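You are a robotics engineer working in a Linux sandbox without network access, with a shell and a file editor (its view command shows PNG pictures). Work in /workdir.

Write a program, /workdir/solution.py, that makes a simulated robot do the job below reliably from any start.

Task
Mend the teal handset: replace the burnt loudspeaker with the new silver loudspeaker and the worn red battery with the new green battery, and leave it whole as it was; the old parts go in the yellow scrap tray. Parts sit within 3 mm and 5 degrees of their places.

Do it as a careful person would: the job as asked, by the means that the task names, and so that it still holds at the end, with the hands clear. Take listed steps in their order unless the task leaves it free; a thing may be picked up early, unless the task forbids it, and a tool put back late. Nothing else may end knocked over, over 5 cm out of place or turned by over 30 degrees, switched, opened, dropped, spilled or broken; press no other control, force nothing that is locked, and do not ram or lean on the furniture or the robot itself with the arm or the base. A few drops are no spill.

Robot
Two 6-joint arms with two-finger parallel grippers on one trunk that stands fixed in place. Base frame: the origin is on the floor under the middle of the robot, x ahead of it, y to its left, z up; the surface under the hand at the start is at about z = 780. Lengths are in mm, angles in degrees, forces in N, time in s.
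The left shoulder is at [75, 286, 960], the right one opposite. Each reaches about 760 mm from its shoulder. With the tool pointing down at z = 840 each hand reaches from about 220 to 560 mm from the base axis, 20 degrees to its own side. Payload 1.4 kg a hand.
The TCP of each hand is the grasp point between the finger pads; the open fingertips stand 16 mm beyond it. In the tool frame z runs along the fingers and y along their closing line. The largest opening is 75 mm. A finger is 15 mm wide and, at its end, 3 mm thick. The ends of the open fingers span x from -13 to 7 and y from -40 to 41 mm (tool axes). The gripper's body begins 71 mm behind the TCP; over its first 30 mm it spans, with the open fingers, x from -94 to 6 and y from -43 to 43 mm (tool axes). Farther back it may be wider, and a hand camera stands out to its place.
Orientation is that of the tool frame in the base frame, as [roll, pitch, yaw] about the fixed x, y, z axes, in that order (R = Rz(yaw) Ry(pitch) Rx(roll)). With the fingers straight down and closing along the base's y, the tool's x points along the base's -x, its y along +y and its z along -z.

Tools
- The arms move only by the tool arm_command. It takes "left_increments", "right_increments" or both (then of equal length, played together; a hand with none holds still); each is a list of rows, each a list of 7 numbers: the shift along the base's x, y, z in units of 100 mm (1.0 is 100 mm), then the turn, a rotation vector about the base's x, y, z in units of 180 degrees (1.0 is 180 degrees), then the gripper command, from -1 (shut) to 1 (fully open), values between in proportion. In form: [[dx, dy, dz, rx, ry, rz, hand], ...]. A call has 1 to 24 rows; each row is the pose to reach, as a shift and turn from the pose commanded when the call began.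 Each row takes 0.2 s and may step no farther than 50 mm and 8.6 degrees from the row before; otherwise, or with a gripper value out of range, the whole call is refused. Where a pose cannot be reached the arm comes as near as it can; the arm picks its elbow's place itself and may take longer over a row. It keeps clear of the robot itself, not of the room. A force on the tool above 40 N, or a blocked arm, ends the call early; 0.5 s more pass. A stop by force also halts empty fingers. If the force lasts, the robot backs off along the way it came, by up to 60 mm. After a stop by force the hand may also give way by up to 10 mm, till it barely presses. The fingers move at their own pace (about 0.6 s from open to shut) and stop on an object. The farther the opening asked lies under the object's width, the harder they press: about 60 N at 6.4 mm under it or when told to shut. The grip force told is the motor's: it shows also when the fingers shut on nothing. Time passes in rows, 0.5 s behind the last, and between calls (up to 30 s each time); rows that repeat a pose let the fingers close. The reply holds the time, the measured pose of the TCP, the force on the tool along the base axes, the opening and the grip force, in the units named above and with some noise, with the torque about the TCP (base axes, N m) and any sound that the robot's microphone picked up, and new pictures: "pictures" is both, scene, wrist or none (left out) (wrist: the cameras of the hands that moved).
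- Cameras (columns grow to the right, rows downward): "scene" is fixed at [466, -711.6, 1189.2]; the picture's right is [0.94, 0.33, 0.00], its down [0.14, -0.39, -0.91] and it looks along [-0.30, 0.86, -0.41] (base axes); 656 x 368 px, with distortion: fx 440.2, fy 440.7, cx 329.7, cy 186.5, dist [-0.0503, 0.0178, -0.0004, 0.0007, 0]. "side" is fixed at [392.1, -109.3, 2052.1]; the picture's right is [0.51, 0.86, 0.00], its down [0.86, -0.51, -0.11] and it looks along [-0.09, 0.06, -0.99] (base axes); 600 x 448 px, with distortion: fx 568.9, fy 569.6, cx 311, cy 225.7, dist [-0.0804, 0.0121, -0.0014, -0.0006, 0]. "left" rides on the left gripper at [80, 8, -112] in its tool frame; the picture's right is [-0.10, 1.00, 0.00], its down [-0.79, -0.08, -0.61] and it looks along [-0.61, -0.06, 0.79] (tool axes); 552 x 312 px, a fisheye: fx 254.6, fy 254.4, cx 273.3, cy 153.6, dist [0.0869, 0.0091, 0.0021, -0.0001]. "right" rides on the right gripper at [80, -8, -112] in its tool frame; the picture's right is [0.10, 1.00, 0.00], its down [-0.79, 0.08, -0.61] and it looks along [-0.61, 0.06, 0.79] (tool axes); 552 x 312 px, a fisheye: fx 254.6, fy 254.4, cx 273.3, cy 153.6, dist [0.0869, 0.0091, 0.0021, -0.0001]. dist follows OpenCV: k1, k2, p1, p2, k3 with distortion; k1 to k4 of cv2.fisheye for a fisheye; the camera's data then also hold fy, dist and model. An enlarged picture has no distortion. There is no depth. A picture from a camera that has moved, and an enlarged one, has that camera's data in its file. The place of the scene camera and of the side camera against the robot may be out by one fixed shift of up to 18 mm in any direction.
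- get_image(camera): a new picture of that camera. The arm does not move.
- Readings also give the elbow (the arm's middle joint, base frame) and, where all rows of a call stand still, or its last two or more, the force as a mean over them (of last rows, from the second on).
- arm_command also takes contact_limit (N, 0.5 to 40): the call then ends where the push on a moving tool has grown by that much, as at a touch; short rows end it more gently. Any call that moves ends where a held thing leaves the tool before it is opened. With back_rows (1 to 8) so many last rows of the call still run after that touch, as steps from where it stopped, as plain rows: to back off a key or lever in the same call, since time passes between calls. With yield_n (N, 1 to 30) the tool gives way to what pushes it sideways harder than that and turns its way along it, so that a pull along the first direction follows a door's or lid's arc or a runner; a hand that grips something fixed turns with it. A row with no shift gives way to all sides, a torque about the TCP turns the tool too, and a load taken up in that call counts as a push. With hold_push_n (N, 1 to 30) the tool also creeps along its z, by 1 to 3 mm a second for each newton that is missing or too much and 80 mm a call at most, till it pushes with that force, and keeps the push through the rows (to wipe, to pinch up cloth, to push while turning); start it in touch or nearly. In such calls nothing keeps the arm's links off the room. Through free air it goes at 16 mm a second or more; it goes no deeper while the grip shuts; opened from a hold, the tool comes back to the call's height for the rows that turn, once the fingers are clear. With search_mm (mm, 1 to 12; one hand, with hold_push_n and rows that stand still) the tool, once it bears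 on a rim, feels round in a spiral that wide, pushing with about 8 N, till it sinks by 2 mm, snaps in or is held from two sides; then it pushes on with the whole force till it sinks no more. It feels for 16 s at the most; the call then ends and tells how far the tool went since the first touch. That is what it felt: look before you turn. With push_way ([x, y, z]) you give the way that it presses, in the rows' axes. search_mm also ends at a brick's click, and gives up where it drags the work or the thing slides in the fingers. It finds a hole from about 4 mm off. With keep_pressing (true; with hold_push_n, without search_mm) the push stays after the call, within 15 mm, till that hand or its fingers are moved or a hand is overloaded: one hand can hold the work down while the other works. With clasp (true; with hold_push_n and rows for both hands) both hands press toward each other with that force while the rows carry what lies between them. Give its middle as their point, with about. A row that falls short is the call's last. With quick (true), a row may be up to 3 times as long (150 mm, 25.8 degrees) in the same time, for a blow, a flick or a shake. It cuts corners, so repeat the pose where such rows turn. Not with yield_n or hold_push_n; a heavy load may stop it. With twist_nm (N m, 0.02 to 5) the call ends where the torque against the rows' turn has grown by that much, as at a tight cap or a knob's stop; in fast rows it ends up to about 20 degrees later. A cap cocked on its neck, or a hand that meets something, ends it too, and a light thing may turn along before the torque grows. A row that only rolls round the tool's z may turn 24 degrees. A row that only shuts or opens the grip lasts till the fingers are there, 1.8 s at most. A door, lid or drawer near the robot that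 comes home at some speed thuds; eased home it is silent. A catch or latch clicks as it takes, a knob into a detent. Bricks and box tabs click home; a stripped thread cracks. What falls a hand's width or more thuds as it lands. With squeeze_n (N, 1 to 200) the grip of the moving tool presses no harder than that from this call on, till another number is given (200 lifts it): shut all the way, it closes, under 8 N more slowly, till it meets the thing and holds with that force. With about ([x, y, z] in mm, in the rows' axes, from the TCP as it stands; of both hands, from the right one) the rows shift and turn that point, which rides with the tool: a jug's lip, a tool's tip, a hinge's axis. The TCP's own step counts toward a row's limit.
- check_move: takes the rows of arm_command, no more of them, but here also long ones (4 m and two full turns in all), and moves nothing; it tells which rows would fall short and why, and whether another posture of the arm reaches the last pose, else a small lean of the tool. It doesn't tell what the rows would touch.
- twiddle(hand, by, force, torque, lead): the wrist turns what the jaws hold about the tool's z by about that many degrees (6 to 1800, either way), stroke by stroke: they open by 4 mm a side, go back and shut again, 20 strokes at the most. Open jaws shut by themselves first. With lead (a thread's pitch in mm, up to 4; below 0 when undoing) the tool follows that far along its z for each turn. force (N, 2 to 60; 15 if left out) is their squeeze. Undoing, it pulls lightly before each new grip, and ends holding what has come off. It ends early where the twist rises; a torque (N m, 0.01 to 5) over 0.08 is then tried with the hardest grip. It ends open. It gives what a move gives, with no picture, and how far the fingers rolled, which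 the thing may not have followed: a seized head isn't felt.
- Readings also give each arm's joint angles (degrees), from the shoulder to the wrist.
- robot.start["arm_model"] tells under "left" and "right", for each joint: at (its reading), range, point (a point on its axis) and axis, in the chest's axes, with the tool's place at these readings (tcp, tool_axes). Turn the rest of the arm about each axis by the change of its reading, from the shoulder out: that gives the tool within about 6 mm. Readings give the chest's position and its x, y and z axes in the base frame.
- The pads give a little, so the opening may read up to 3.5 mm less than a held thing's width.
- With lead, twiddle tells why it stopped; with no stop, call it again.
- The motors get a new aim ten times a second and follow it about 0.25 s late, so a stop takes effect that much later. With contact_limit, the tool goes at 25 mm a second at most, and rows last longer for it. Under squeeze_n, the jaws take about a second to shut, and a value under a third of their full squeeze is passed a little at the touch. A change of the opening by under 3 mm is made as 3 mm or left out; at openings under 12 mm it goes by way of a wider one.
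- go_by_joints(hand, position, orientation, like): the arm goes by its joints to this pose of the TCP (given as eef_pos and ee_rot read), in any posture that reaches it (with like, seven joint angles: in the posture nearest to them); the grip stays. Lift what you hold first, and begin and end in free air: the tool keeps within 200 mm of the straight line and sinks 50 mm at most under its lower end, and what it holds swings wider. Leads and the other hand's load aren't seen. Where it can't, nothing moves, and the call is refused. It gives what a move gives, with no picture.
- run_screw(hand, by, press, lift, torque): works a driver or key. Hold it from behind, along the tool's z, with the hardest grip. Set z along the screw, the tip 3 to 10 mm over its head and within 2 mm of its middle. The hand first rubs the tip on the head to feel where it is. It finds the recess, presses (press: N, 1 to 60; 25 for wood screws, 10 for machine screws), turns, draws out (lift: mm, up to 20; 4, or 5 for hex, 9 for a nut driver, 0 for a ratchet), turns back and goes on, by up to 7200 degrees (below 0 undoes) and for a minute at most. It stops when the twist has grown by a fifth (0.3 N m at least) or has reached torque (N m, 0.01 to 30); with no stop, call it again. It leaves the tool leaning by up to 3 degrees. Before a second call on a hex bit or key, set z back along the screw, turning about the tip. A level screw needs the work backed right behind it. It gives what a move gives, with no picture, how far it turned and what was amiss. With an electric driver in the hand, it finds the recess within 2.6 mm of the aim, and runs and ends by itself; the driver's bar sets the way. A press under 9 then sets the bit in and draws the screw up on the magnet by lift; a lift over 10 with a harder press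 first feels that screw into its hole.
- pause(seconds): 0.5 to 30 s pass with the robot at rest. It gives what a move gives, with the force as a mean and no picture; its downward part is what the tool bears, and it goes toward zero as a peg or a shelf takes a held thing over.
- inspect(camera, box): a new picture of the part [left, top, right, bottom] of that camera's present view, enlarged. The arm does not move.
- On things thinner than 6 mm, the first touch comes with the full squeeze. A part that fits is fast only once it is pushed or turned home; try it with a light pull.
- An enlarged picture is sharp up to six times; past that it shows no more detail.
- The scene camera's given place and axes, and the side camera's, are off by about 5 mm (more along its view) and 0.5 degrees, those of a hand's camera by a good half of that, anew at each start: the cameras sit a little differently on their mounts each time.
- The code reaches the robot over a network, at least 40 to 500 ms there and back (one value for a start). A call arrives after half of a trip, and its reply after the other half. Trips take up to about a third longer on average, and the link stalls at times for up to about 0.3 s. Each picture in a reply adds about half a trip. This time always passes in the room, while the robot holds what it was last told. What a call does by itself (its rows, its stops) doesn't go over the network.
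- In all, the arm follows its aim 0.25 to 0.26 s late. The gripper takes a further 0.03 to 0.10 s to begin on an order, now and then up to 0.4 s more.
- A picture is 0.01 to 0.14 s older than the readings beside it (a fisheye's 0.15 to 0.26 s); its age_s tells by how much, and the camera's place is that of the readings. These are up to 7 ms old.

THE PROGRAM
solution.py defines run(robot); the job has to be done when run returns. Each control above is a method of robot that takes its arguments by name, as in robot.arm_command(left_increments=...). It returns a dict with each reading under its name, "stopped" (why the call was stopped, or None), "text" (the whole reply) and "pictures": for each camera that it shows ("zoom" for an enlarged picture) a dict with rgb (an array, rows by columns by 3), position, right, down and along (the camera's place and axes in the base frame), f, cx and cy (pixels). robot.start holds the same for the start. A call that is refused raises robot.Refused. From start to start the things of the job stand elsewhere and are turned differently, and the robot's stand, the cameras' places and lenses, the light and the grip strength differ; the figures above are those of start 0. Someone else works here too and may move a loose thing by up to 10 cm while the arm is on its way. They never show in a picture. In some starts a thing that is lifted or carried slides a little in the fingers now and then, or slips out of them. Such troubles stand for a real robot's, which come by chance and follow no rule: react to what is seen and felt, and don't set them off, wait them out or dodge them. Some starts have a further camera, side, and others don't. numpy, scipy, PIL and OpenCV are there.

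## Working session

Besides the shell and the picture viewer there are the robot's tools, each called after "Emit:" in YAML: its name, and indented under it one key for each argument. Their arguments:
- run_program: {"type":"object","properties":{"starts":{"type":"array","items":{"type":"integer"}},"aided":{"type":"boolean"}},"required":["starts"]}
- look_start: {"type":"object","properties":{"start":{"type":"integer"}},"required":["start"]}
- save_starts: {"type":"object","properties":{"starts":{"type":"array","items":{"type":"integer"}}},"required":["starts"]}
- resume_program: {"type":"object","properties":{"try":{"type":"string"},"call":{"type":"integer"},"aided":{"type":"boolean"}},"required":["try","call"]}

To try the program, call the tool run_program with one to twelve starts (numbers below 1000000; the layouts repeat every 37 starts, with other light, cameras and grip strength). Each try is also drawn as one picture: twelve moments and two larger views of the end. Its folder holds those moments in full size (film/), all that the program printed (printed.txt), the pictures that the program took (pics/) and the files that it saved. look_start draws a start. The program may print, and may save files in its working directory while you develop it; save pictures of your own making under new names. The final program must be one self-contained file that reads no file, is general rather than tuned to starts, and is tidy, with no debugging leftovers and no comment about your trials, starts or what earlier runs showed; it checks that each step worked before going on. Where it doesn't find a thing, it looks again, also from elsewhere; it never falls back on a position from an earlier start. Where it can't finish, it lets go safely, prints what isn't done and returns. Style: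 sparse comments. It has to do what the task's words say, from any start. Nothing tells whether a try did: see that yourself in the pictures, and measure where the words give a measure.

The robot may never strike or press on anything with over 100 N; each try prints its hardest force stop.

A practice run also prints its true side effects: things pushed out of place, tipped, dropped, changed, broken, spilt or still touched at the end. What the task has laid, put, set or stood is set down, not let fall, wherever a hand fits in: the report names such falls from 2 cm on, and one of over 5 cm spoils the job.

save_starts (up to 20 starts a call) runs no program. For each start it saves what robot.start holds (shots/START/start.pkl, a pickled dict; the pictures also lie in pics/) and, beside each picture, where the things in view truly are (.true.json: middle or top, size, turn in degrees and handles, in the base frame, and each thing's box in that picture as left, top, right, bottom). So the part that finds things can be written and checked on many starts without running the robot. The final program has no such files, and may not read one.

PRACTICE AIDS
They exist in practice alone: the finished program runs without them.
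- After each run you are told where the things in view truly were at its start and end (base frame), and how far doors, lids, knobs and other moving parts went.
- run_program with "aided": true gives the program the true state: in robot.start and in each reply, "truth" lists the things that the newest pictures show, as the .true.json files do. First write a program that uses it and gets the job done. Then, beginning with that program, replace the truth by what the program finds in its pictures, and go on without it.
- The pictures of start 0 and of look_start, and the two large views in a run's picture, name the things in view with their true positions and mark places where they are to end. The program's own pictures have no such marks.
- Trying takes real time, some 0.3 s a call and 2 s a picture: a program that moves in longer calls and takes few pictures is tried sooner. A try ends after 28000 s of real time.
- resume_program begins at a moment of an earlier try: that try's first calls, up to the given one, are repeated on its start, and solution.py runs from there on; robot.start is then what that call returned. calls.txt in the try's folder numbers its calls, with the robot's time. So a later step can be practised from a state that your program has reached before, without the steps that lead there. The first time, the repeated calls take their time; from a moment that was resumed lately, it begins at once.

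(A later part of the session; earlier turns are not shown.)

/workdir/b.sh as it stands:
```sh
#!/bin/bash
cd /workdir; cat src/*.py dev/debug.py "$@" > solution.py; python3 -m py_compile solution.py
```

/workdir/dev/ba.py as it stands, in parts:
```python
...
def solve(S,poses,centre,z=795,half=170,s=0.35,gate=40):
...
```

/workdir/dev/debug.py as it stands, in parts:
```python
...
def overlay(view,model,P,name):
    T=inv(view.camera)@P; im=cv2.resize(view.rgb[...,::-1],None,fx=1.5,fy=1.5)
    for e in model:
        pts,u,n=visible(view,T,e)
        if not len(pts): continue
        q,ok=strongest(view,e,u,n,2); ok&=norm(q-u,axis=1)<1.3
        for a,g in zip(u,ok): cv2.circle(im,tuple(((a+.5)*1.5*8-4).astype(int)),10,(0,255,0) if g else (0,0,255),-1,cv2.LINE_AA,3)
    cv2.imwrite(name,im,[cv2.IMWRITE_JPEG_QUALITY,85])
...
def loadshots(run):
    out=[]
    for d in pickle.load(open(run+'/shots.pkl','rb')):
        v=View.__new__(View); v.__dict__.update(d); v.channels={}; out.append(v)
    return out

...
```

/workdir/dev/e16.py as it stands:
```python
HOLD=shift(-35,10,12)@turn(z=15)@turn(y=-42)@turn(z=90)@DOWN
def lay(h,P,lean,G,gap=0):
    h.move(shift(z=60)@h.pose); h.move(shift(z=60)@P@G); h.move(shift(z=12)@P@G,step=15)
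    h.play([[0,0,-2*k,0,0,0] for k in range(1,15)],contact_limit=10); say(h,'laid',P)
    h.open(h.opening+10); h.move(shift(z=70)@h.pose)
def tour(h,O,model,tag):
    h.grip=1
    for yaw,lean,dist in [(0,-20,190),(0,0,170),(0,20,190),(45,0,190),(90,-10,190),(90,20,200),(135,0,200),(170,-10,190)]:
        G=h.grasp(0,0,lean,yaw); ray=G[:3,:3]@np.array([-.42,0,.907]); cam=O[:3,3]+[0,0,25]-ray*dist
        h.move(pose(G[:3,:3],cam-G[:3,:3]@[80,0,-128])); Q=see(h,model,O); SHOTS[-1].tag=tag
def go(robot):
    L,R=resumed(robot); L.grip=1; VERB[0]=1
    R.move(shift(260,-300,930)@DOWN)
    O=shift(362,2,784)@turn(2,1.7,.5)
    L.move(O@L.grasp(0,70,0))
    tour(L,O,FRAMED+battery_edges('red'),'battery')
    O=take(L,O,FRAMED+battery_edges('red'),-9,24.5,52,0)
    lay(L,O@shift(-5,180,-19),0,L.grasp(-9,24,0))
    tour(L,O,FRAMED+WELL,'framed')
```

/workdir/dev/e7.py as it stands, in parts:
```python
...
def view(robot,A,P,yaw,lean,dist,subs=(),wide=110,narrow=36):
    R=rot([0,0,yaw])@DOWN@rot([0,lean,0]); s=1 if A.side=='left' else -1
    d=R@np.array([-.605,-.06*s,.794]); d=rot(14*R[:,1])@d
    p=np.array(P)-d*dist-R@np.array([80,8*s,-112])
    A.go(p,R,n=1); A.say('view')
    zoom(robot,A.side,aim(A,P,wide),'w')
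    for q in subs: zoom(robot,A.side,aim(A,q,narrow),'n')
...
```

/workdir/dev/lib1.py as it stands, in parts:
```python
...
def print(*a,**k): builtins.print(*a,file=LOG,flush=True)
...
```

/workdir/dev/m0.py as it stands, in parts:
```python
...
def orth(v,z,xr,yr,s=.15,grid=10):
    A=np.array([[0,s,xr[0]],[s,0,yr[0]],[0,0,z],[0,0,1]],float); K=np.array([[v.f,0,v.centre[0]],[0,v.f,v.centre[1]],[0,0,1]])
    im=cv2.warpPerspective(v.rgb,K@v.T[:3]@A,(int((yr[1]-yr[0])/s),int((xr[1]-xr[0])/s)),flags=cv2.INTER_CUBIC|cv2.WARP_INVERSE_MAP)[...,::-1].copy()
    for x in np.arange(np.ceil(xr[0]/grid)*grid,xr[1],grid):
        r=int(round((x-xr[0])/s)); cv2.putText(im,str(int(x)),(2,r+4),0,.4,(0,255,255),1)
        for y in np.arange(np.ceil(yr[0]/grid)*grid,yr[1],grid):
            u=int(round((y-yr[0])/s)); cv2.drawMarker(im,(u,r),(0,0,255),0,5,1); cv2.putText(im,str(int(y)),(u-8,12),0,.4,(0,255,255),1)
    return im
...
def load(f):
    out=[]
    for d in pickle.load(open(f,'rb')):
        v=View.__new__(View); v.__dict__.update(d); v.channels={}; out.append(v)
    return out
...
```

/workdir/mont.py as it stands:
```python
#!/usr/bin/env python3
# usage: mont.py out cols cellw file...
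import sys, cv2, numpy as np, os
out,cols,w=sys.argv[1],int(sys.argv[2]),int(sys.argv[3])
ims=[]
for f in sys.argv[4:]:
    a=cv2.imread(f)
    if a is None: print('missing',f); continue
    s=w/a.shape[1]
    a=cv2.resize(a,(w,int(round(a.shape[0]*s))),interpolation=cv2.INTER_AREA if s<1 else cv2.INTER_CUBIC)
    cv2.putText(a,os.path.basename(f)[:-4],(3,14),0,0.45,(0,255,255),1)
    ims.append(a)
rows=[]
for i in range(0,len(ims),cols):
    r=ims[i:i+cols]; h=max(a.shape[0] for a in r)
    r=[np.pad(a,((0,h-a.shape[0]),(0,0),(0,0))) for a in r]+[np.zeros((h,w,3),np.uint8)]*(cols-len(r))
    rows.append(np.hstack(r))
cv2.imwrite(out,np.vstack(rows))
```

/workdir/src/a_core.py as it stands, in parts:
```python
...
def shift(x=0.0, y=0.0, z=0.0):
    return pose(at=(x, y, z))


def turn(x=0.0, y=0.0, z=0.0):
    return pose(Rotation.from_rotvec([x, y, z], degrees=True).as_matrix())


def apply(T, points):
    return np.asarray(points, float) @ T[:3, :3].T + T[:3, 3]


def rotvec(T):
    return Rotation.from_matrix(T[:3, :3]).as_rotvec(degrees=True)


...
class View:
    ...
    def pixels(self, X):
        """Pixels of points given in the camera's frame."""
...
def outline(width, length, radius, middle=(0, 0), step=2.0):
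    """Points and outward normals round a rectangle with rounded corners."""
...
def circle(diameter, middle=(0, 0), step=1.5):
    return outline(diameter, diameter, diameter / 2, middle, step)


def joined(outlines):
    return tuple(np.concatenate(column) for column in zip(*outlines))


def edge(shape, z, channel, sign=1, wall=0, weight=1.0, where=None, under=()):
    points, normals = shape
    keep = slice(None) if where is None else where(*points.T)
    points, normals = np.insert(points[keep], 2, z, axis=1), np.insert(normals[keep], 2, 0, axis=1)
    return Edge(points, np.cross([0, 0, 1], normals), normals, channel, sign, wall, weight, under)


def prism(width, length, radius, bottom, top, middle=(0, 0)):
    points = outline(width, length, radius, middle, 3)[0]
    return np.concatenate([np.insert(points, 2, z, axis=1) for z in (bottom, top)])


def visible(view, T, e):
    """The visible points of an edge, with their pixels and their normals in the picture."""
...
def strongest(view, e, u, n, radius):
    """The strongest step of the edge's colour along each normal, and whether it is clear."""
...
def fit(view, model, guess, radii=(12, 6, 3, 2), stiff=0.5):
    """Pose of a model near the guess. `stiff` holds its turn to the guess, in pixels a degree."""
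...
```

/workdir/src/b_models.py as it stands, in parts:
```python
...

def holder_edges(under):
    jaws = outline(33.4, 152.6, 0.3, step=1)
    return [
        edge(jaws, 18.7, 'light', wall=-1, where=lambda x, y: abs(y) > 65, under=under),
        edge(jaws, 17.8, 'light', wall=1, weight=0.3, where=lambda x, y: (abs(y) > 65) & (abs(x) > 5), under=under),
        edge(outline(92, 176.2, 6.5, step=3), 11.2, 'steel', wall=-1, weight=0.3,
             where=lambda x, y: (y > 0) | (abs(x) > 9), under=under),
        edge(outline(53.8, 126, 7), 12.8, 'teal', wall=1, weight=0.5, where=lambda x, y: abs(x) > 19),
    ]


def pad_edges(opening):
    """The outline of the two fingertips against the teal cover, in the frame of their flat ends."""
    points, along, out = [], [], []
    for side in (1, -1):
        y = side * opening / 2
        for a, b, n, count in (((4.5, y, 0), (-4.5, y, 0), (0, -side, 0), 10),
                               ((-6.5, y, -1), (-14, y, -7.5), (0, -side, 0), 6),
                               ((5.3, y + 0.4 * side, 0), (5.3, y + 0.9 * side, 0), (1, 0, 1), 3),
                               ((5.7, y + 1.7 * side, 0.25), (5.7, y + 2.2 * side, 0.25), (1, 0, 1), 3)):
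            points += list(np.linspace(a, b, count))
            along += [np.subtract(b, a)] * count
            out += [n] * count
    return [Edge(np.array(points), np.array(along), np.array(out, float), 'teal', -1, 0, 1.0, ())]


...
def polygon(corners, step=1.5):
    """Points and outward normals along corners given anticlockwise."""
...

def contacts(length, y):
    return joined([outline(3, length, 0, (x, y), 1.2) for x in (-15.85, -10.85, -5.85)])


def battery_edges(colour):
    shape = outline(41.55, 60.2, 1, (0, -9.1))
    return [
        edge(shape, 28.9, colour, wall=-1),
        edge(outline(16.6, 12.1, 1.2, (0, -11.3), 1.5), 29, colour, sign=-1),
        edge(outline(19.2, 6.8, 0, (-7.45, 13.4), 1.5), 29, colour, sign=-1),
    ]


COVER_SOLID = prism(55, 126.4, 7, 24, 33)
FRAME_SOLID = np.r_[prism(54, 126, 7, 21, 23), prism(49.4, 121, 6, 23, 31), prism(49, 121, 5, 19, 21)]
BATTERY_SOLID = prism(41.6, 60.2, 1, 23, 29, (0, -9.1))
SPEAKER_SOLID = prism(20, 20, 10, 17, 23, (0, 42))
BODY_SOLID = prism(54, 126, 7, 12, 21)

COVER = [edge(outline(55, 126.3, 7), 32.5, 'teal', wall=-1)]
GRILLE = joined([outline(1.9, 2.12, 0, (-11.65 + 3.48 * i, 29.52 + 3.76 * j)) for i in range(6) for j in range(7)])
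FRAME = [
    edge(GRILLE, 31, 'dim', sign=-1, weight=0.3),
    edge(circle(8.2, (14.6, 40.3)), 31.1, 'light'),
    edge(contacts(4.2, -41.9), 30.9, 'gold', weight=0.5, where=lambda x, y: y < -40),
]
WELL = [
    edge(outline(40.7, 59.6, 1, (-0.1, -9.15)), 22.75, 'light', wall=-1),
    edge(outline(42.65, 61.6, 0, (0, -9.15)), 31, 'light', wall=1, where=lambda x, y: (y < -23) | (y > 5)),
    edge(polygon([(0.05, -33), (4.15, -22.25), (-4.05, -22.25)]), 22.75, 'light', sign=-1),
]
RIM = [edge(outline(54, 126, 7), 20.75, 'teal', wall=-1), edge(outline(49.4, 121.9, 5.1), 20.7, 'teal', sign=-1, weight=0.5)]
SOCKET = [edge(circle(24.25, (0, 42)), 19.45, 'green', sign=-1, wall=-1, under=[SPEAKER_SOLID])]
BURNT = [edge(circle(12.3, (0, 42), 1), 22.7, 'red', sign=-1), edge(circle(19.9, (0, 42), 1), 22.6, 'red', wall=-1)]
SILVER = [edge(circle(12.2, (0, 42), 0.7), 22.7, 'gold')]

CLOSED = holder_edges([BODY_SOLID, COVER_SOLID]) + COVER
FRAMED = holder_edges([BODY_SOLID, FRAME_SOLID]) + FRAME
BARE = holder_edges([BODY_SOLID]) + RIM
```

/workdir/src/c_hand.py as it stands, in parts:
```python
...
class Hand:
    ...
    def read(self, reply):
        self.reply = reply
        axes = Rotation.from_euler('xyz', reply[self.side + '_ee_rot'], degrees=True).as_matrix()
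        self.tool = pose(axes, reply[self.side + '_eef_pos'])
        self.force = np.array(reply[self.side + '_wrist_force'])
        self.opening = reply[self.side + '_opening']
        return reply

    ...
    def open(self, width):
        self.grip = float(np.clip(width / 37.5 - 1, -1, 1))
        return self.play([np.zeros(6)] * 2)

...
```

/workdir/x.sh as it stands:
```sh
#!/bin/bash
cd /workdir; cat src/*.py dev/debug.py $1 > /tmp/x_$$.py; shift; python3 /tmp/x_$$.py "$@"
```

Emit:
resume_program:
  try: "021_start0"
  call: 45

```text
start 0: the program ran to its end; ended at 118 s after 51 calls; force stops 0; side effects: none; picture: runs/028_start0/film.png
truly, at the start (base frame, mm): silver loudspeaker middle [360.0, -188.0, 797.0], turned -60.0 degrees; green battery middle [389.0, -238.0, 797.0], turned -60.0 degrees; teal handset middle [360.0, 0.0, 797.0], turned -90.0 degrees; inner frame middle [360.0, 0.0, 805.0], turned -90.0 degrees; teal cover middle [360.0, 0.0, 809.0], turned -90.0 degrees; yellow scrap tray top [355.0, 190.0, 784.0], turned -90.0 degrees; steel phone holder middle [360.0, 0.0, 789.0], turned -90.0 degrees; spares block middle [373.0, -222.0, 787.0], turned -60.0 degrees; yellow scrap tray middle [355.0, 190.0, 790.0], turned -90.0 degrees; speaker board middle [475.0, 0.0, 781.0], turned -90.0 degrees; soldering iron middle [515.0, 126.0, 811.0], turned 0.0 degrees; iron rest middle [515.0, 135.0, 800.0], turned -90.0 degrees; brass wool middle [625.0, 100.0, 794.0]; brass wool pot middle [625.0, 100.0, 795.0], turned -90.0 degrees; yellow cloth middle [661.0, -234.0, 783.0], its own corners [[580.0, -162.0, 787.0], [590.0, -309.0, 783.0], [737.0, -304.0, 784.0], [724.0, -161.0, 783.0]], 100% lying open;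 spare battery middle [672.0, -75.0, 782.0], turned 94.0 degrees
truly, at the end (base frame, mm): silver loudspeaker middle [360.0, -188.0, 797.0], turned -60.0 degrees; green battery middle [389.0, -238.0, 797.0], turned -60.0 degrees; teal handset middle [360.0, 0.0, 797.0], turned -90.0 degrees; inner frame middle [360.0, 0.0, 805.0], turned -90.0 degrees; teal cover middle [353.0, 340.0, 784.0], turned -90.0 degrees; worn red battery middle [355.0, 174.0, 787.0], turned -90.0 degrees; yellow scrap tray top [355.0, 190.0, 784.0], turned -90.0 degrees; steel phone holder middle [360.0, 0.0, 789.0], turned -90.0 degrees; speaker board middle [475.0, 0.0, 781.0], turned -90.0 degrees; yellow scrap tray middle [355.0, 190.0, 790.0], turned -90.0 degrees; soldering iron middle [515.0, 126.0, 811.0], turned 0.0 degrees; iron rest middle [515.0, 135.0, 800.0], turned -90.0 degrees; spares block middle [373.0, -222.0, 787.0], turned -60.0 degrees; brass wool middle [625.0, 100.0, 794.0]; brass wool pot middle [625.0, 100.0, 795.0], turned -90.0 degrees; new speaker middle [675.0, -15.0, 782.0], turned -90.0 degrees
truly, parts that move: station heat knob turns from -120 (shut) to 120 (open) degrees: -120 at the start, -120 to -120 on the way, -120 at the end
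```

```bash
cd /workdir && R=$(ls -d runs/* | tail -1); echo $R; cat $R/log.txt | cut -c1-120
```

```text
runs/028_start0
   fit 001 v0 [] 0.37 198 moved [-0.56  0.72  5.88] [ 0.54 -0.9  -0.03]
   fit 002 v0 [] 0.92 445 moved [0.24 2.89 6.13] [ 0.89 -0.65 -0.04]
   fit 003 v1 [] 0.38 194 moved [0.45 0.19 2.58] [ 0.03 -0.81  0.13]
   fit 004 v1 [] 0.86 367 moved [0.41 0.62 2.44] [ 0.26 -0.49  0.14]
   fit 005 v2 [] 0.34 177 moved [-1.72 -3.17 -5.07] [-0.08  0.8   0.16]
   fit 006 v2 [] 0.60 286 moved [0.66 4.48 5.74] [ 2.37  0.7  -0.07]
   fit 007 v3 [] 0.22 127 moved [-0.87  1.2   5.3 ] [-2.38  0.2   0.32]
   fit 008 v3 [] 0.83 511 moved [-0.06  0.46  0.7 ] [-0.39  0.23  0.14]
   fit 009 v4 [] 0.21 125 moved [ 3.38  0.4  -7.02] [ 1.32 -0.43 -0.35]
   fit 010 v4 [] 0.91 601 moved [-0.5  -1.04  3.85] [-0.58  0.89  0.09]
   fit 011 v5 [] 0.12 69 moved [-2.23 -2.45  1.44] [ 3.41 -1.72  5.06]
   fit 012 v5 [] 0.94 549 moved [-3.08 -0.67  4.4 ] [-0.72  0.02  0.1 ]
   fit 013 v6 [] 0.34 197 moved [ 2.04  1.19 -0.81] [-0.22  1.46 -0.  ]
   fit 014 v6 [] 0.96 527 moved [ 0.63  0.37 -0.47] [-0.16  0.81  0.37]
   fit 015 v7 [] 0.48 274 moved [ 0.62 -1.81 -0.65] [-1.91  2.41  1.06]
   fit 016 v7 [] 0.89 484 moved [ 0.49  0.59 -0.89] [-1.71  1.17  0.16]
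   fit 017 v8 [] 0.32 154 moved [-0.4   1.8   3.94] [ 1.59 -0.57 -0.25]
   fit 018 v8 [] 0.87 348 moved [0.42 1.27 4.22] [ 0.43  0.3  -0.16]
   fit 019 v9 [] 0.92 439 moved [ 1.34  2.14 -1.3 ] [-0.1   0.29  0.39]
over l t 85.5 [ -2.85 -11.13  37.21] [-0.04 -0.18 -0.19] F [ 2.9 -3.5 -0.8] op 52.0 0.0 lag [-0.89 -0.    0.34]
   fit 020 v10 [] 0.92 388 moved [ 0.35 -0.79 -0.35] [-0.32  0.17  0.01]
down l t 87.6 [-0.86 -8.9  25.35] [ 0.47 -0.14  0.01] F [-0.4  1.8 -0.3] op 52.0 0.1 lag [-0.32 -0.51  0.34]
   fit 021 v11 [] 0.92 385 moved [-0.18 -0.32  0.26] [-0.04  0.    0.03]
down l t 89.0 [-0.21 -7.99 23.65] [ 0.21 -0.24  0.06] F [ 1.6 -2.6  0.5] op 52.0 0.0 lag [-0.3   0.44 -0.39]
   fit 022 v12 [] 0.92 386 moved [-0.38 -0.01 -0.23] [-0.01 -1.32 -0.12]
down l t 90.4 [ 0.97 -9.39 24.91] [0.01 0.98 0.17] F [-1.7  1.5  0.2] op 52.0 0.0 lag [ 0.4  -0.27  0.1 ]
shut l t 92.1 [ 0.64 -9.72 25.19] [-0.18  1.18  0.07] F [ 0.4 -1.8 -0.1] op 40.9 60.4 lag [ 0.1  -0.57  0.4 ]
laid l t 99.6 [ 0.4  -9.61 17.9 ] [ 0.02 -0.03 -0.13] F [ 1.2 -1.1  1.7] op 41.0 59.9 lag [0. 0. 0.]
   > stopped in row 13 (left hand): touch
   fit 023 v13 [] 0.95 456 moved [-0.62  0.75  2.39] [-0.79  0.24 -0.18]
   fit 024 v14 [] 0.93 450 moved [-0.29  0.6  -0.77] [ 0.06 -0.05 -0.  ]
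   fit 025 v15 [] 0.37 174 moved [-1.69 -0.72 -0.84] [-2.6  -1.79  0.65]
   fit 026 v15 [] 0.83 384 moved [0.66 1.98 2.84] [-0.44  0.94 -0.04]
   fit 027 v16 [] 0.40 224 moved [-0.64 -2.74 -2.86] [-0.64  0.81  0.61]
   fit 028 v16 [] 0.92 546 moved [ 0.62 -0.36 -2.37] [-0.66  0.72  0.11]
   fit 029 v17 [] 0.24 138 moved [-0.69  0.39 -4.43] [ 2.42  4.13 -0.32]
   fit 030 v17 [] 0.93 589 moved [0.33 0.02 1.16] [-1.02  1.68  0.21]
   fit 031 v18 [] 0.23 125 moved [-1.58 -3.48  0.37] [2.34 1.5  0.58]
   fit 032 v18 [] 0.98 539 moved [-1.86  0.77  2.05] [-0.9  0.4 -0.1]
   fit 033 v19 [] 0.20 108 moved [-1.03 -0.03 -0.68] [ 1.72  4.92 -0.81]
   fit 034 v19 [] 0.93 514 moved [ 0.56  0.37 -2.76] [-0.23  1.38  0.27]
   fit 035 v20 [] 0.14 71 moved [-0.61 -0.99 10.55] [-2.4   0.13  0.64]
   fit 036 v20 [] 0.95 458 moved [-0.56 -1.76  7.19] [-2.37  1.13  0.17]
```

```bash
cd /workdir && cat >> dev/m0.py <<'E'
def joint(V,E,fixed=(),rounds=3,tie={}):
    """V: list of (view,[names]) with view.T ; E: dict name->Edge"""
    names=list(E); par={n:np.zeros(5) for n in names}
    cen={n:(E[n].points.max(0)+E[n].points.min(0))/2 for n in names}; half={n:np.maximum((E[n].points.max(0)-E[n].points.min(0))[:2]/2,1) for n in names}
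    def warp(n,P,p): Q=P.copy(); Q[:,:2]+=(P[:,:2]-cen[n][:2])/half[n]*p[:2]/2+p[2:4]; Q[:,2]+=p[4]; return Q
    for rd in range(rounds):
        obs=[]
        for i,(v,ns) in enumerate(V):
            for n in ns:
                e=E[n]; e2=e._replace(points=warp(n,e.points,par[n])); P,u,nn=visible(v,v.T,e2)
                if len(P)<2: continue
                q,ok=strongest(v,e2,u,nn,3 if rd==0 else 2)
                idx=[np.argmin(norm(e2.points-p,axis=1)) for p in P]
                obs.append((i,n,e.points[idx][ok],q[ok],nn[ok]))
        for it in range(6):
            K=6*len(V)+5*len(names); A=np.zeros((K,K)); b=np.zeros(K); stat={n:[] for n in names}
            for i,n,P,q,nn in obs:
                if not len(P): continue
                v=V[i][0]; f=lambda d,p:((v.pixels(apply(v.T@shift(*d[:3])@turn(*d[3:]),warp(n,P,p)))-q)*nn).sum(1)
                r=f(np.zeros(6),par[n]); J=np.array([(f(np.eye(6)[k]*.01,par[n])-r)/.01 for k in range(6)]+[(f(np.zeros(6),par[n]+np.eye(5)[k]*.01)-r)/.01 for k in range(5)]).T
                w=E[n].weight/(1+(r/.5)**2); j=names.index(n); ix=np.r_[6*i:6*i+6,6*len(V)+5*j:6*len(V)+5*j+5]
                A[np.ix_(ix,ix)]+=J.T@(J*w[:,None]); b[ix]+=J.T@(w*r); stat[n]+=list(abs(r))
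            for j,n in enumerate(names):
                k=6*len(V)+5*j; pw=1e7 if n in fixed else .5
                A[k:k+5,k:k+5]+=np.eye(5)*pw; b[k:k+5]+=pw*par[n]
            d=-np.linalg.solve(A+np.eye(K)*1e-6,b)
            for i,(v,_) in enumerate(V): v.T=v.T@shift(*d[6*i:6*i+3])@turn(*d[6*i+3:6*i+6])
            for j,n in enumerate(names): par[n]+=d[6*len(V)+5*j:][:5]
    for n in names:
        if stat[n]: print('%-8s dW,dL,dx,dy,dz'%n,par[n],'n',len(stat[n]),'med %.2f'%np.median(stat[n]),'>1px %.2f'%np.mean(np.array(stat[n])>1))
    return par
E
cat > /tmp/q6.py <<'E'
exec(open('/workdir/dev/m0.py').read())
import os; os.chdir('/tmp'); VERB[0]=0
U=[BODY_SOLID,FRAME_SOLID]; H=holder_edges(U); HB=holder_edges([BODY_SOLID]); B=battery_edges('red')
E=dict(jaw=H[0],jawn=H[1],plate=H[2],foot=H[3],jawB=HB[0],rim=RIM[0],rimin=RIM[1],socket=SOCKET[0],shield=edge(outline(36,29.5,.5,(0,-5)),16.8,'light'),
  grille=FRAME[0],ring=FRAME[1],cont=FRAME[2],label=WELL[0],well=WELL[1],tri=WELL[2],btop=B[0],brect=B[1],bstick=B[2],
  seam=edge(outline(54,126,7),21,'teal',sign=-1,wall=1))
V=[]
for v in load('/workdir/pics/body2.pkl'):
    if v.kind=='w': V.append((v,['jaw','jawn','plate','foot','rim','rimin','socket','shield']))
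for v in loadshots('/workdir/runs/028_start0'):
    if hasattr(v,'tag'):
        v.T=inv(v.camera)@v.fits[-1][2]
        V.append((v,['jaw','jawn','plate','foot','seam','grille','ring','cont']+(['label','well','tri'] if v.tag=='framed' else ['btop','brect','bstick'])))
par=joint(V,E,fixed=['rim'])
for i in (7,8,12,15,16,19): overlay(V[i][0],[E[n] for n in V[i][1]],V[i][0].camera@V[i][0].T,'/tmp/o%02d.jpg'%i)
E
./x.sh /tmp/q6.py && python3 mont.py pics/m1.png 3 650 /tmp/o[01][0-9].jpg
```

```text
jaw      dW,dL,dx,dy,dz [ 0.07 -0.18 -0.04 -0.1  -0.27] n 1197 med 0.06 >1px 0.00
jawn     dW,dL,dx,dy,dz [ 0.01 -0.18 -0.01 -0.36 -0.02] n 209 med 0.15 >1px 0.00
plate    dW,dL,dx,dy,dz [-0.07 -0.21 -0.01 -0.13 -0.1 ] n 2275 med 0.17 >1px 0.01
foot     dW,dL,dx,dy,dz [ 0.3  -0.34 -0.05 -0.07 -0.09] n 734 med 0.24 >1px 0.11
rim      dW,dL,dx,dy,dz [ 0. -0. -0. -0.  0.] n 711 med 0.13 >1px 0.00
rimin    dW,dL,dx,dy,dz [ 0.08 -0.34 -0.14 -0.09 -0.07] n 785 med 0.17 >1px 0.03
socket   dW,dL,dx,dy,dz [ 0.1   0.16 -0.06 -0.09 -0.45] n 113 med 0.09 >1px 0.00
shield   dW,dL,dx,dy,dz [ 0.19  0.04 -0.1   0.02  0.01] n 384 med 0.04 >1px 0.00
grille   dW,dL,dx,dy,dz [ 0.13  0.25  0.05  0.55 -0.18] n 2541 med 0.10 >1px 0.00
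ring     dW,dL,dx,dy,dz [ 0.26  0.16  0.29  0.51 -0.32] n 231 med 0.21 >1px 0.00
cont     dW,dL,dx,dy,dz [ 0.05  0.05 -0.11 -0.1  -0.08] n 490 med 0.09 >1px 0.03
label    dW,dL,dx,dy,dz [ 0.4   0.39  0.12  0.13 -0.26] n 588 med 0.05 >1px 0.00
well     dW,dL,dx,dy,dz [ 0.03  0.12 -0.07  0.25 -0.28] n 126 med 0.10 >1px 0.02
tri      dW,dL,dx,dy,dz [-0.12  0.01 -0.02  0.03 -0.35] n 152 med 0.05 >1px 0.00
btop     dW,dL,dx,dy,dz [ 0.43  0.53  0.05  0.06 -0.38] n 563 med 0.12 >1px 0.03
brect    dW,dL,dx,dy,dz [ 0.44  0.42  0.09 -0.09 -0.1 ] n 250 med 0.29 >1px 0.02
bstick   dW,dL,dx,dy,dz [ 0.2  -0.01 -0.09  0.08 -0.18] n 258 med 0.06 >1px 0.00
seam     dW,dL,dx,dy,dz [-0.41 -0.59  0.13  0.08 -0.66] n 497 med 0.11 >1px 0.00
```

View /workdir/pics/m1.png

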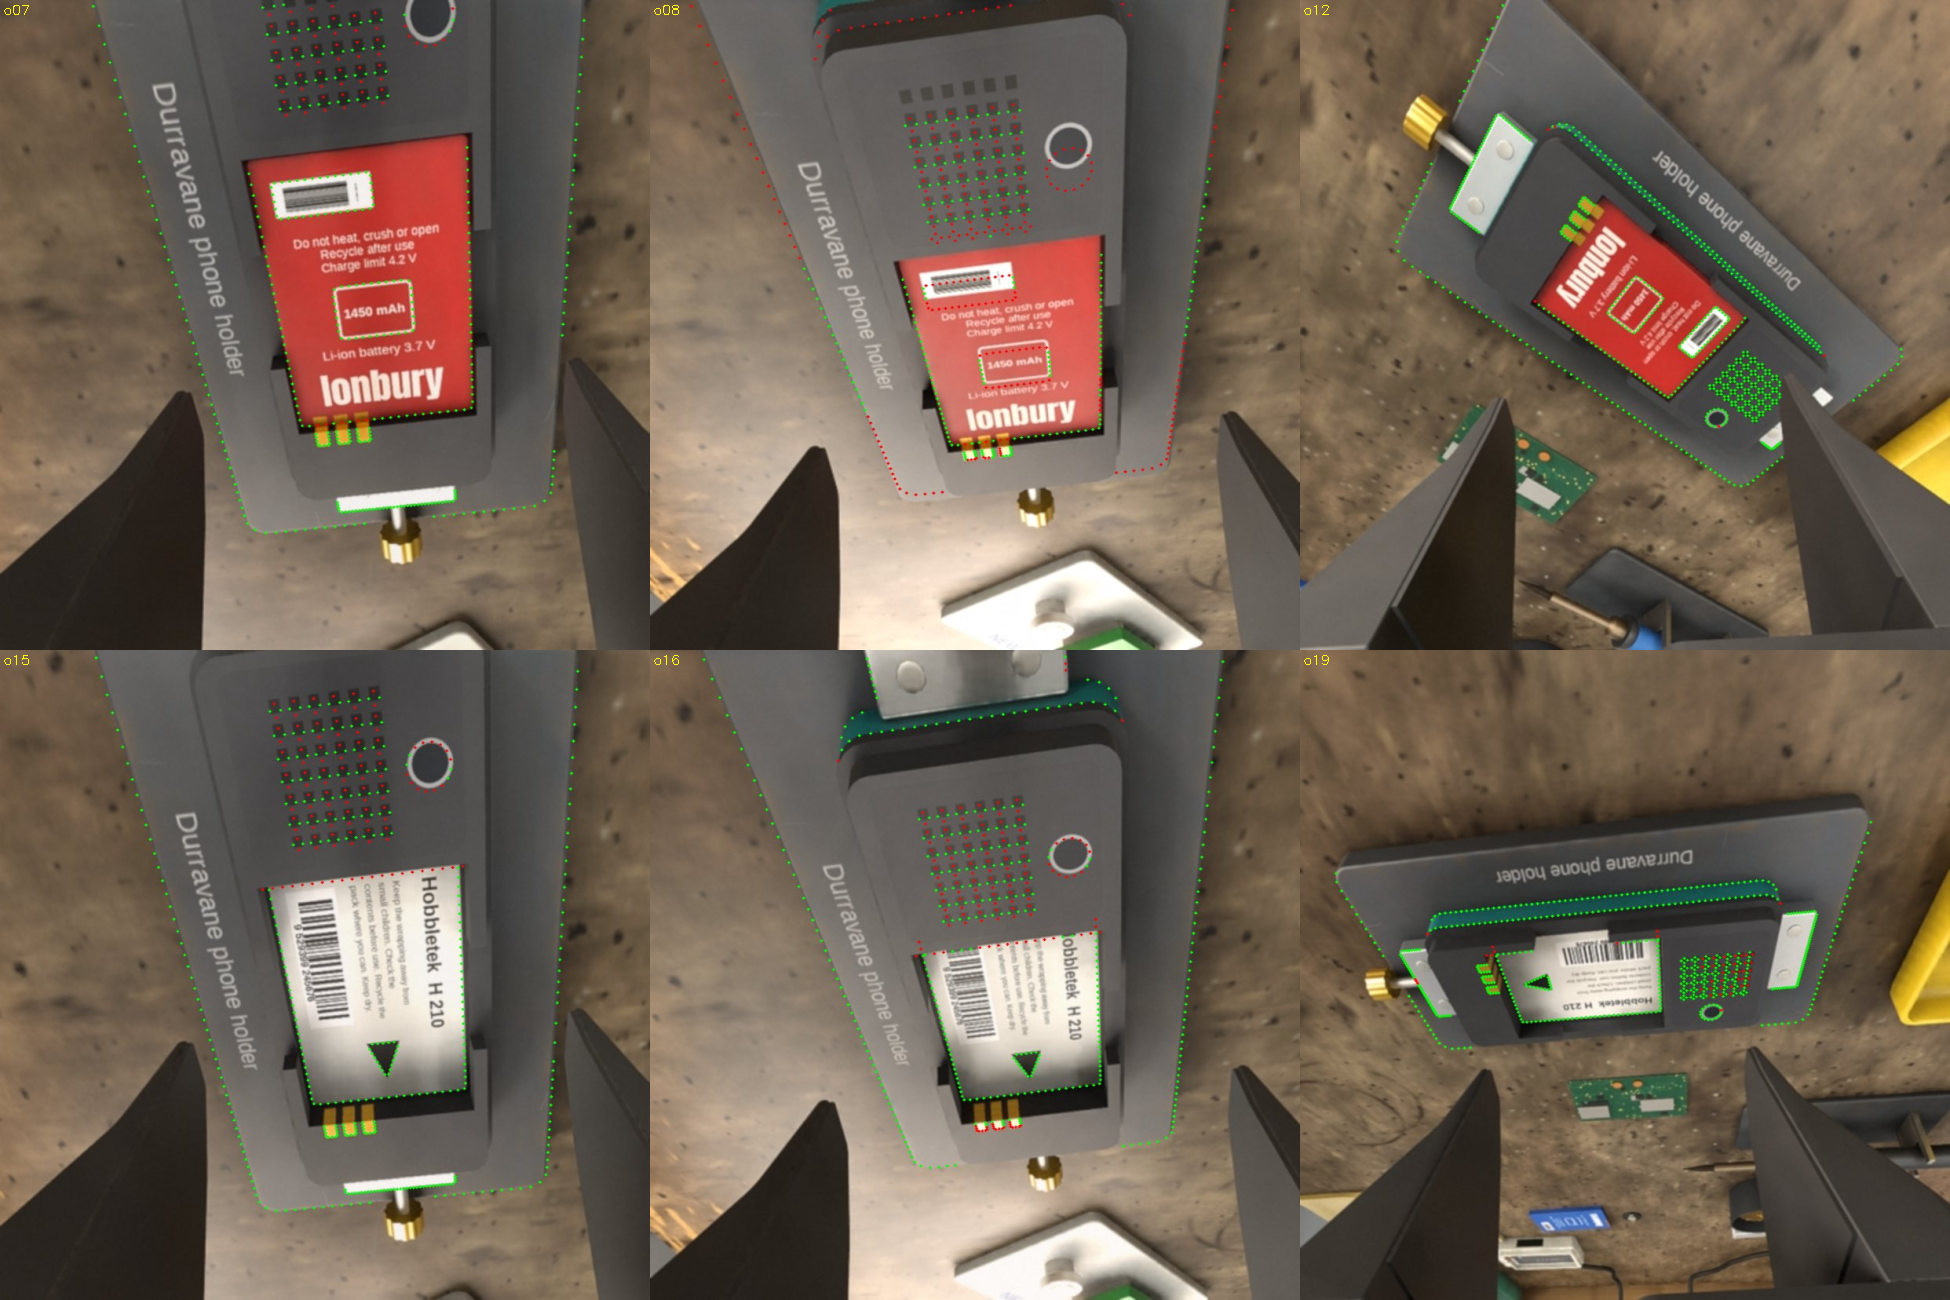

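```bash
cd /workdir && python3 - <<'E'
s=open('src/b_models.py').read()
a=s.index("def holder_edges"); b=s.index("def pad_edges")
s=s[:a]+'''def holder_edges(under):
    jaws = outline(33.45, 152.45, 0.3, step=1)
    return [
        edge(jaws, 18.7, 'light', wall=-1, where=lambda x, y: abs(y) > 65, under=under),
        edge(jaws, 18, 'light', wall=1, weight=0.3, where=lambda x, y: (abs(y) > 65) & (abs(x) > 5), under=under),
        edge(outline(91.9, 176, 6.3, step=3), 11.35, 'steel', wall=-1, weight=0.3,
             where=lambda x, y: (y > 0) | (abs(x) > 9), under=under),
        edge(outline(54.1, 125.7, 7), 12.95, 'teal', wall=1, weight=0.5, where=lambda x, y: abs(x) > 19),
    ]


'''+s[b:]
a=s.index("def contacts")
s=s[:a]+'''def battery_edges(colour):
    return [
        edge(outline(42, 60.7, 1, (0, -8.95)), 28.8, colour, wall=-1),
        edge(outline(16.9, 12.4, 1.2, (0.05, -11.3), 1.5), 29.1, colour, sign=-1, weight=0.5),
        edge(outline(19.4, 6.8, 0, (-7.55, 13.55), 1.5), 29.1, colour, sign=-1),
    ]


COVER_SOLID = prism(55, 126.8, 7, 24, 33)
FRAME_SOLID = np.r_[prism(54, 126, 7, 21, 23), prism(49.6, 122, 6, 19, 31)]
BATTERY_SOLID = prism(42, 60.7, 1, 23, 29, (0, -8.95))
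SPEAKER_SOLID = prism(20, 20, 10, 17, 23, (0, 42))
BODY_SOLID = prism(54, 126, 7, 12, 21)

COVER = [edge(outline(55, 126.3, 7), 32.5, 'teal', wall=-1)]
CONTACTS = joined([outline(3, 4.2, 0, (x, -41.9), 1.2) for x in (-15.95, -10.9, -5.9)])
FRAME = [
    edge(circle(8.35, (14.9, 40.9), 1), 31.05, 'light'),
    edge(circle(6.65, (14.9, 40.9), 1), 31.05, 'light', sign=-1),
    edge(CONTACTS, 31.05, 'gold', weight=0.5, where=lambda x, y: y < -40),
]
WELL = [
    edge(outline(41.1, 60, 1, (0, -8.9)), 22.75, 'light', wall=-1),
    edge(outline(42.7, 61.75, 0, (0, -8.8)), 31, 'light', wall=1, where=lambda x, y: (y < -23) | (y > 5)),
    edge(polygon([(0.05, -32.9), (4.1, -22.1), (-4, -22.1)]), 22.7, 'light', sign=-1),
]
RIM = [
    edge(outline(54, 126, 7, (0, 0.1)), 21, 'teal', wall=-1),
    edge(outline(49.5, 121.6, 5.1), 20.9, 'teal', sign=-1, weight=0.5),
    edge(outline(36.2, 29.55, 0.5, (0, -4.9)), 17.05, 'light'),
]
SEAM = [edge(outline(53.6, 125.4, 7, (0.1, 0.2)), 20.6, 'teal', sign=-1, wall=1, weight=0.5)]
SOCKET = [edge(circle(24.4, (0, 42)), 19.25, 'green', sign=-1, wall=-1, under=[SPEAKER_SOLID])]
BURNT = [edge(circle(12.3, (0, 42), 1), 22.8, 'red', sign=-1), edge(circle(19.9, (0, 42), 1), 22.7, 'red', wall=-1)]
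SILVER = [edge(circle(12.3, (0, 42), 0.7), 22.8, 'gold')]

CLOSED = holder_edges([BODY_SOLID, COVER_SOLID]) + COVER
FRAMED = holder_edges([BODY_SOLID, FRAME_SOLID]) + FRAME + SEAM
BARE = holder_edges([BODY_SOLID]) + RIM
'''
open('src/b_models.py','w').write(s)
E
python3 - <<'E'
s=open('/workdir/dev/e16.py').read()
s=s[:s.index("    tour(L,O,FRAMED+battery")]+"    tour(L,O,CLOSED,'closed')\n"
s=s.replace("cam=O[:3,3]+[0,0,25]-ray*dist","cam=O[:3,3]+[0,0,25]-ray*(dist+25)")
open('/workdir/dev/e17.py','w').write(s)
E
./b.sh dev/lib1.py dev/e17.py
```

```text
(no output)
```

Emit:
resume_program:
  try: "021_start0"
  call: 11

```text
start 0: the program ran to its end; ended at 34 s after 18 calls; force stops 0; side effects: none; picture: runs/029_start0/film.png
truly, at the start (base frame, mm): silver loudspeaker middle [360.0, -188.0, 797.0], turned -60.0 degrees; green battery middle [389.0, -238.0, 797.0], turned -60.0 degrees; teal handset middle [360.0, 0.0, 797.0], turned -90.0 degrees; inner frame middle [360.0, 0.0, 805.0], turned -90.0 degrees; teal cover middle [360.0, 0.0, 809.0], turned -90.0 degrees; yellow scrap tray top [355.0, 190.0, 784.0], turned -90.0 degrees; steel phone holder middle [360.0, 0.0, 789.0], turned -90.0 degrees; spares block middle [373.0, -222.0, 787.0], turned -60.0 degrees; yellow scrap tray middle [355.0, 190.0, 790.0], turned -90.0 degrees; speaker board middle [475.0, 0.0, 781.0], turned -90.0 degrees; soldering iron middle [515.0, 126.0, 811.0], turned 0.0 degrees; iron rest middle [515.0, 135.0, 800.0], turned -90.0 degrees; brass wool middle [625.0, 100.0, 794.0]; brass wool pot middle [625.0, 100.0, 795.0], turned -90.0 degrees; yellow cloth middle [661.0, -234.0, 783.0], its own corners [[580.0, -162.0, 787.0], [590.0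, -309.0, 783.0], [737.0, -304.0, 784.0], [724.0, -161.0, 783.0]], 100% lying open; spare battery middle [672.0, -75.0, 782.0], turned 94.0 degrees
truly, at the end (base frame, mm): silver loudspeaker middle [360.0, -188.0, 797.0], turned -60.0 degrees; green battery middle [389.0, -238.0, 797.0], turned -60.0 degrees; teal handset middle [360.0, 0.0, 797.0], turned -90.0 degrees; inner frame middle [360.0, 0.0, 805.0], turned -90.0 degrees; teal cover middle [360.0, 0.0, 809.0], turned -90.0 degrees; yellow scrap tray top [355.0, 190.0, 784.0], turned -90.0 degrees; steel phone holder middle [360.0, 0.0, 789.0], turned -90.0 degrees; speaker board middle [475.0, 0.0, 781.0], turned -90.0 degrees; yellow scrap tray middle [355.0, 190.0, 790.0], turned -90.0 degrees; spares block middle [373.0, -222.0, 787.0], turned -60.0 degrees; soldering iron middle [515.0, 126.0, 811.0], turned 0.0 degrees; iron rest middle [515.0, 135.0, 800.0], turned -90.0 degrees; brass wool middle [625.0, 100.0, 794.0]; brass wool pot middle [625.0, 100.0, 795.0], turned -90.0 degrees; new speaker middle [675.0, -15.0, 782.0], turned -90.0 degrees; spare battery middle [672.0, -75.0, 782.0], turned 94.0 degrees
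truly, parts that move: station heat knob turns from -120 (shut) to 120 (open) degrees: -120 at the start, -120 to -120 on the way, -120 at the end
```

```bash
cd /workdir && cat runs/029_start0/log.txt | cut -c1-100; cat > /tmp/q6.py <<'E'
exec(open('/workdir/dev/m0.py').read())
import os; os.chdir('/tmp'); VERB[0]=0
H=holder_edges([BODY_SOLID,COVER_SOLID])
E=dict(jaw=H[0],jawn=H[1],plate=H[2],foot=H[3],top=COVER[0],bot=edge(outline(55,126.8,7),24,'teal',wall=1),seam=SEAM[0])
V=[]
for v in loadshots('/workdir/runs/029_start0'):
    if hasattr(v,'tag'): v.T=inv(v.camera)@v.fits[-1][2]; V.append((v,list(E)))
par=joint(V,E,fixed=['jaw'])
for i in range(6): overlay(V[i][0],[E[n] for n in V[i][1]],V[i][0].camera@V[i][0].T,'/tmp/o%02d.jpg'%i)
cv2.imwrite('/workdir/pics/m2.png',orth(V[0][0],33,(-35,35),(-70,70),.12))
E
./x.sh /tmp/q6.py && python3 mont.py pics/m1.png 3 650 /tmp/o0[0-5].jpg; cat > /tmp/q5.py <<'E'
import os; os.chdir('/tmp'); VERB[0]=0
for run in ('021_start0','020_start4','020_start6','028_start0'):
  S=loadshots('/workdir/runs/'+run)
  for v in S:
    for name,g,P in getattr(v,'fits',[])[-1:]:
        if name==['FRAMED'] or getattr(v,'tag','')=='framed':
            a=fit(v,FRAME+WELL,P,(8,5,3,2)); hid=list(v.hidden); v.hidden=hid+[apply(inv(v.camera)@a.pose,FRAME_SOLID)]
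            b=fit(v,BARE,P,(8,5,3,2)); v.hidden=hid; D=inv(b.pose)@a.pose; c=FRAME_SOLID.mean(0)
            print(run,v.n,v.side,'hand',(inv(P)@v.pose)[:3,3],'%.2f %d  %.2f %d'%(a.share,a.count,b.share,b.count),apply(D,c)-c,rotvec(D))
for v in loadshots('/workdir/runs/027_start0'):
    if len(v.fits)>1 and v.n>4:
        v.hidden=v.hidden[:-1]
        a=fit(v,FRAME+WELL,v.fits[0][2],(8,5,3,2)); v.hidden+=[apply(inv(v.camera)@a.pose,FRAME_SOLID)]
        b=fit(v,BARE,v.fits[-1][2],(8,5,3,2));D=inv(b.pose)@a.pose
        print(v.n,'%.2f %d  %.2f %d'%(a.share,a.count,b.share,b.count),apply(D,c)-c,rotvec(D))
E
./x.sh /tmp/q5.py
```

```text
   fit 001 v0 ['CLOSED'] 0.62 203 moved [-0.58  0.95  4.27] [ 0.11 -0.2   0.03]
   fit 002 v0 ['CLOSED'] 1.00 289 moved [0.2  3.09 4.29] [-0.03 -0.21  0.04]
   fit 003 v1 ['CLOSED'] 0.72 196 moved [-0.18  2.69  0.91] [-0.27 -0.12  0.18]
   fit 004 v1 ['CLOSED'] 1.00 251 moved [-0.22  0.77  0.85] [-0.38 -0.12  0.19]
   fit 005 v2 ['CLOSED'] 0.70 218 moved [-2.81 -2.58 -6.07] [-0.69  0.43  0.03]
   fit 006 v2 ['CLOSED'] 1.00 255 moved [-0.43  5.94  3.73] [-0.76  0.46  0.04]
   fit 007 v3 ['CLOSED'] 0.28 81 moved [ 2.46 -1.03 -4.33] [ 0.51 -0.5   0.49]
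   fit 008 v3 ['CLOSED'] 0.99 348 moved [ 0.36  0.12 -0.21] [-0.4   0.12 -0.01]
   fit 009 v4 ['CLOSED'] 0.24 79 moved [-1.88 -3.37  3.55] [ 2.79 -0.76  1.43]
   fit 010 v4 ['CLOSED'] 1.00 346 moved [-0.22 -1.18  3.51] [-0.4   0.78  0.14]
   fit 011 v5 ['CLOSED'] 0.30 94 moved [-3.87 -2.82 -0.57] [ 2.98 -1.84  2.79]
   fit 012 v5 ['CLOSED'] 0.99 316 moved [-3.15 -0.86  3.86] [-0.32  0.13  0.39]
   fit 013 v6 ['CLOSED'] 0.46 155 moved [-1.33  1.6  -1.25] [-0.53  0.59  0.27]
   fit 014 v6 ['CLOSED'] 1.00 327 moved [ 0.09 -0.04 -1.29] [-0.49  0.61  0.26]
   fit 015 v7 ['CLOSED'] 1.00 346 moved [-4.25 -1.07 -1.67] [-0.96  0.88  0.22]
jaw      dW,dL,dx,dy,dz [-0. -0.  0. -0.  0.] n 366 med 0.06 >1px 0.00
jawn     dW,dL,dx,dy,dz [-0.04 -0.    0.08 -0.   -0.26] n 55 med 0.24 >1px 0.00
plate    dW,dL,dx,dy,dz [-0.    0.06  0.06 -0.   -0.07] n 792 med 0.17 >1px 0.01
foot     dW,dL,dx,dy,dz [-0.1  -0.03  0.17  0.02 -0.58] n 249 med 0.07 >1px 0.00
top      dW,dL,dx,dy,dz [ 0.05  0.09  0.06  0.04 -0.22] n 1014 med 0.13 >1px 0.00
bot      dW,dL,dx,dy,dz [ 0.56 -0.14 -0.45  0.44  0.92] n 207 med 0.14 >1px 0.06
seam     dW,dL,dx,dy,dz [ 0.08  0.13 -0.16 -0.13 -0.06] n 77 med 0.03 >1px 0.00
021_start0 11 right hand [-73.19  -2.87  52.98] 0.91 173  1.00 77 [-0.97 -0.74  1.18] [-0.49  0.25 -0.3 ]
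021_start0 12 left hand [ 1.35  9.38 58.36] 0.99 199  1.00 144 [-0.07 -0.25 -0.19] [-0.   -0.03  0.09]
021_start0 13 left hand [-1.65  7.84 37.92] 0.45 90  0.89 72 [-0.09 -0.53 -0.02] [ 0.55  0.61 -0.04]
021_start0 14 left hand [ 1.55 11.7  22.19] 0.98 164  1.00 96 [-0.19 -0.01  0.21] [-0.27 -0.29  0.03]
021_start0 15 left hand [-1.74 10.98 23.58] 0.98 164  1.00 95 [-0.13  0.    0.11] [-0.17 -0.25  0.06]
021_start0 16 left hand [ 0.19 11.79 23.81] 0.97 163  1.00 96 [-0.14  0.02  0.24] [-0.35 -0.31  0.08]
020_start4 8 left hand [ 0.89 10.3  55.21] 0.99 198  1.00 168 [-0.11 -0.08 -0.14] [-0.12 -0.29  0.06]
020_start4 9 left hand [ 0.21 14.22 33.16] 0.98 196  1.00 109 [-0.11 -0.1  -0.19] [ 0.04 -0.17  0.02]
020_start4 10 left hand [ 0.46 11.62 26.99] 0.98 197  1.00 104 [-0.16 -0.08 -0.16] [ 0.04 -0.31  0.02]
028_start0 13 left hand [-3.98  7.81 65.04] 0.99 199  1.00 146 [-0.06 -0.07 -0.22] [ 0.33 -0.34 -0.06]
028_start0 14 left hand [ 0.01 -6.84 50.81] 0.99 199  1.00 153 [-0.   -0.41 -0.08] [ 0.16 -0.05 -0.03]
028_start0 15 left hand [ 2.03 16.88 73.57] 0.83 167  0.98 131 [-0.01 -0.21 -0.14] [0.09 0.18 0.03]
028_start0 16 left hand [ 6.26  4.6  71.89] 0.95 175  1.00 213 [-0.01  0.08  0.19] [ 0.11 -0.19  0.05]
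028_start0 17 left hand [16.85  9.33 67.39] 0.98 186  1.00 247 [ 0.03 -0.07  0.16] [ 0.19 -0.02  0.07]
028_start0 18 left hand [-14.46   6.58  81.48] 0.97 182  0.99 223 [ 0.06 -0.07 -0.21] [-0.1  -0.3   0.09]
028_start0 19 left hand [ 3.36 12.66 81.33] 0.98 185  1.00 191 [-0.01  0.05 -0.01] [ 0.06 -0.21  0.02]
028_start0 20 left hand [ 3.23 24.89 70.41] 1.00 198  1.00 150 [-0.03 -0.   -0.12] [ 0.03 -0.27  0.02]
5 0.96 171  0.09 7 [-0.47 -0.73  1.98] [ 0.38  0.43 -1.3 ]
6 0.89 178  0.99 78 [-2.11 -0.17  9.62] [-0.25  0.13  0.09]
7 0.96 173  1.00 77 [-1.26 -1.3   3.88] [-0.15 -0.06 -0.  ]
8 0.96 180  0.90 70 [-0.48  0.05  2.94] [-0.25  0.1  -0.09]
9 0.96 178  1.00 76 [ 0.19 -0.03  1.17] [-0.14 -0.27 -0.04]
10 0.96 179  1.00 76 [-0.05  0.12  1.2 ] [-0.23 -0.23 -0.18]
11 0.96 175  1.00 77 [-0.03 -0.04  2.95] [-0.24  0.03 -0.14]
12 0.97 175  1.00 75 [-0.   -0.41  2.64] [0.13 0.55 0.12]
13 0.96 178  1.00 76 [ 0.31 -0.13  1.22] [-0.12  0.06  0.07]
14 0.97 177  1.00 76 [0.09 0.04 1.18] [-0.13 -0.07  0.07]
15 0.97 180  1.00 76 [ 0.18 -0.1   1.42] [-0.27 -0.    0.1 ]
16 0.94 175  1.00 76 [ 0.19 -0.09  1.43] [-0.31  0.05  0.11]
17 0.97 178  1.00 76 [0.11 0.04 1.08] [-0.02 -0.2  -0.03]
18 0.95 173  1.00 76 [ 0.2  -0.01  1.21] [ 0.02 -0.03 -0.1 ]
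19 0.96 178  1.00 76 [-0.04 -0.18  3.24] [0.1  0.29 0.04]
20 0.96 173  1.00 77 [-0.55 -0.29  2.05] [0.08 0.24 0.01]
21 0.94 175  1.00 77 [-0.27 -0.49  1.12] [ 0.09 -0.13 -0.07]
22 0.97 174  1.00 75 [-0.55 -0.05  1.14] [-0.15 -0.4  -0.21]
23 0.98 176  0.90 69 [0.34 0.07 2.22] [-0.46  0.01 -0.25]
24 0.97 174  0.89 68 [0.19 0.08 2.2 ] [-0.42 -0.06  0.05]
25 0.98 173  0.93 68 [0.22 0.17 0.95] [-0.94 -0.22  0.08]
26 0.98 179  1.00 74 [0.02 0.02 1.17] [-0.07 -0.27  0.11]
27 0.97 175  1.00 75 [-0.12 -0.57  2.69] [0.06 0.07 0.29]
28 0.97 175  1.00 75 [-0.32 -0.49  2.25] [-0.    0.1   0.27]
29 0.98 171  1.00 76 [ 0.03 -0.45  1.16] [-0.05 -0.17  0.22]
30 0.98 176  1.00 75 [0.01 0.03 1.17] [ 0.05 -0.15 -0.35]
```

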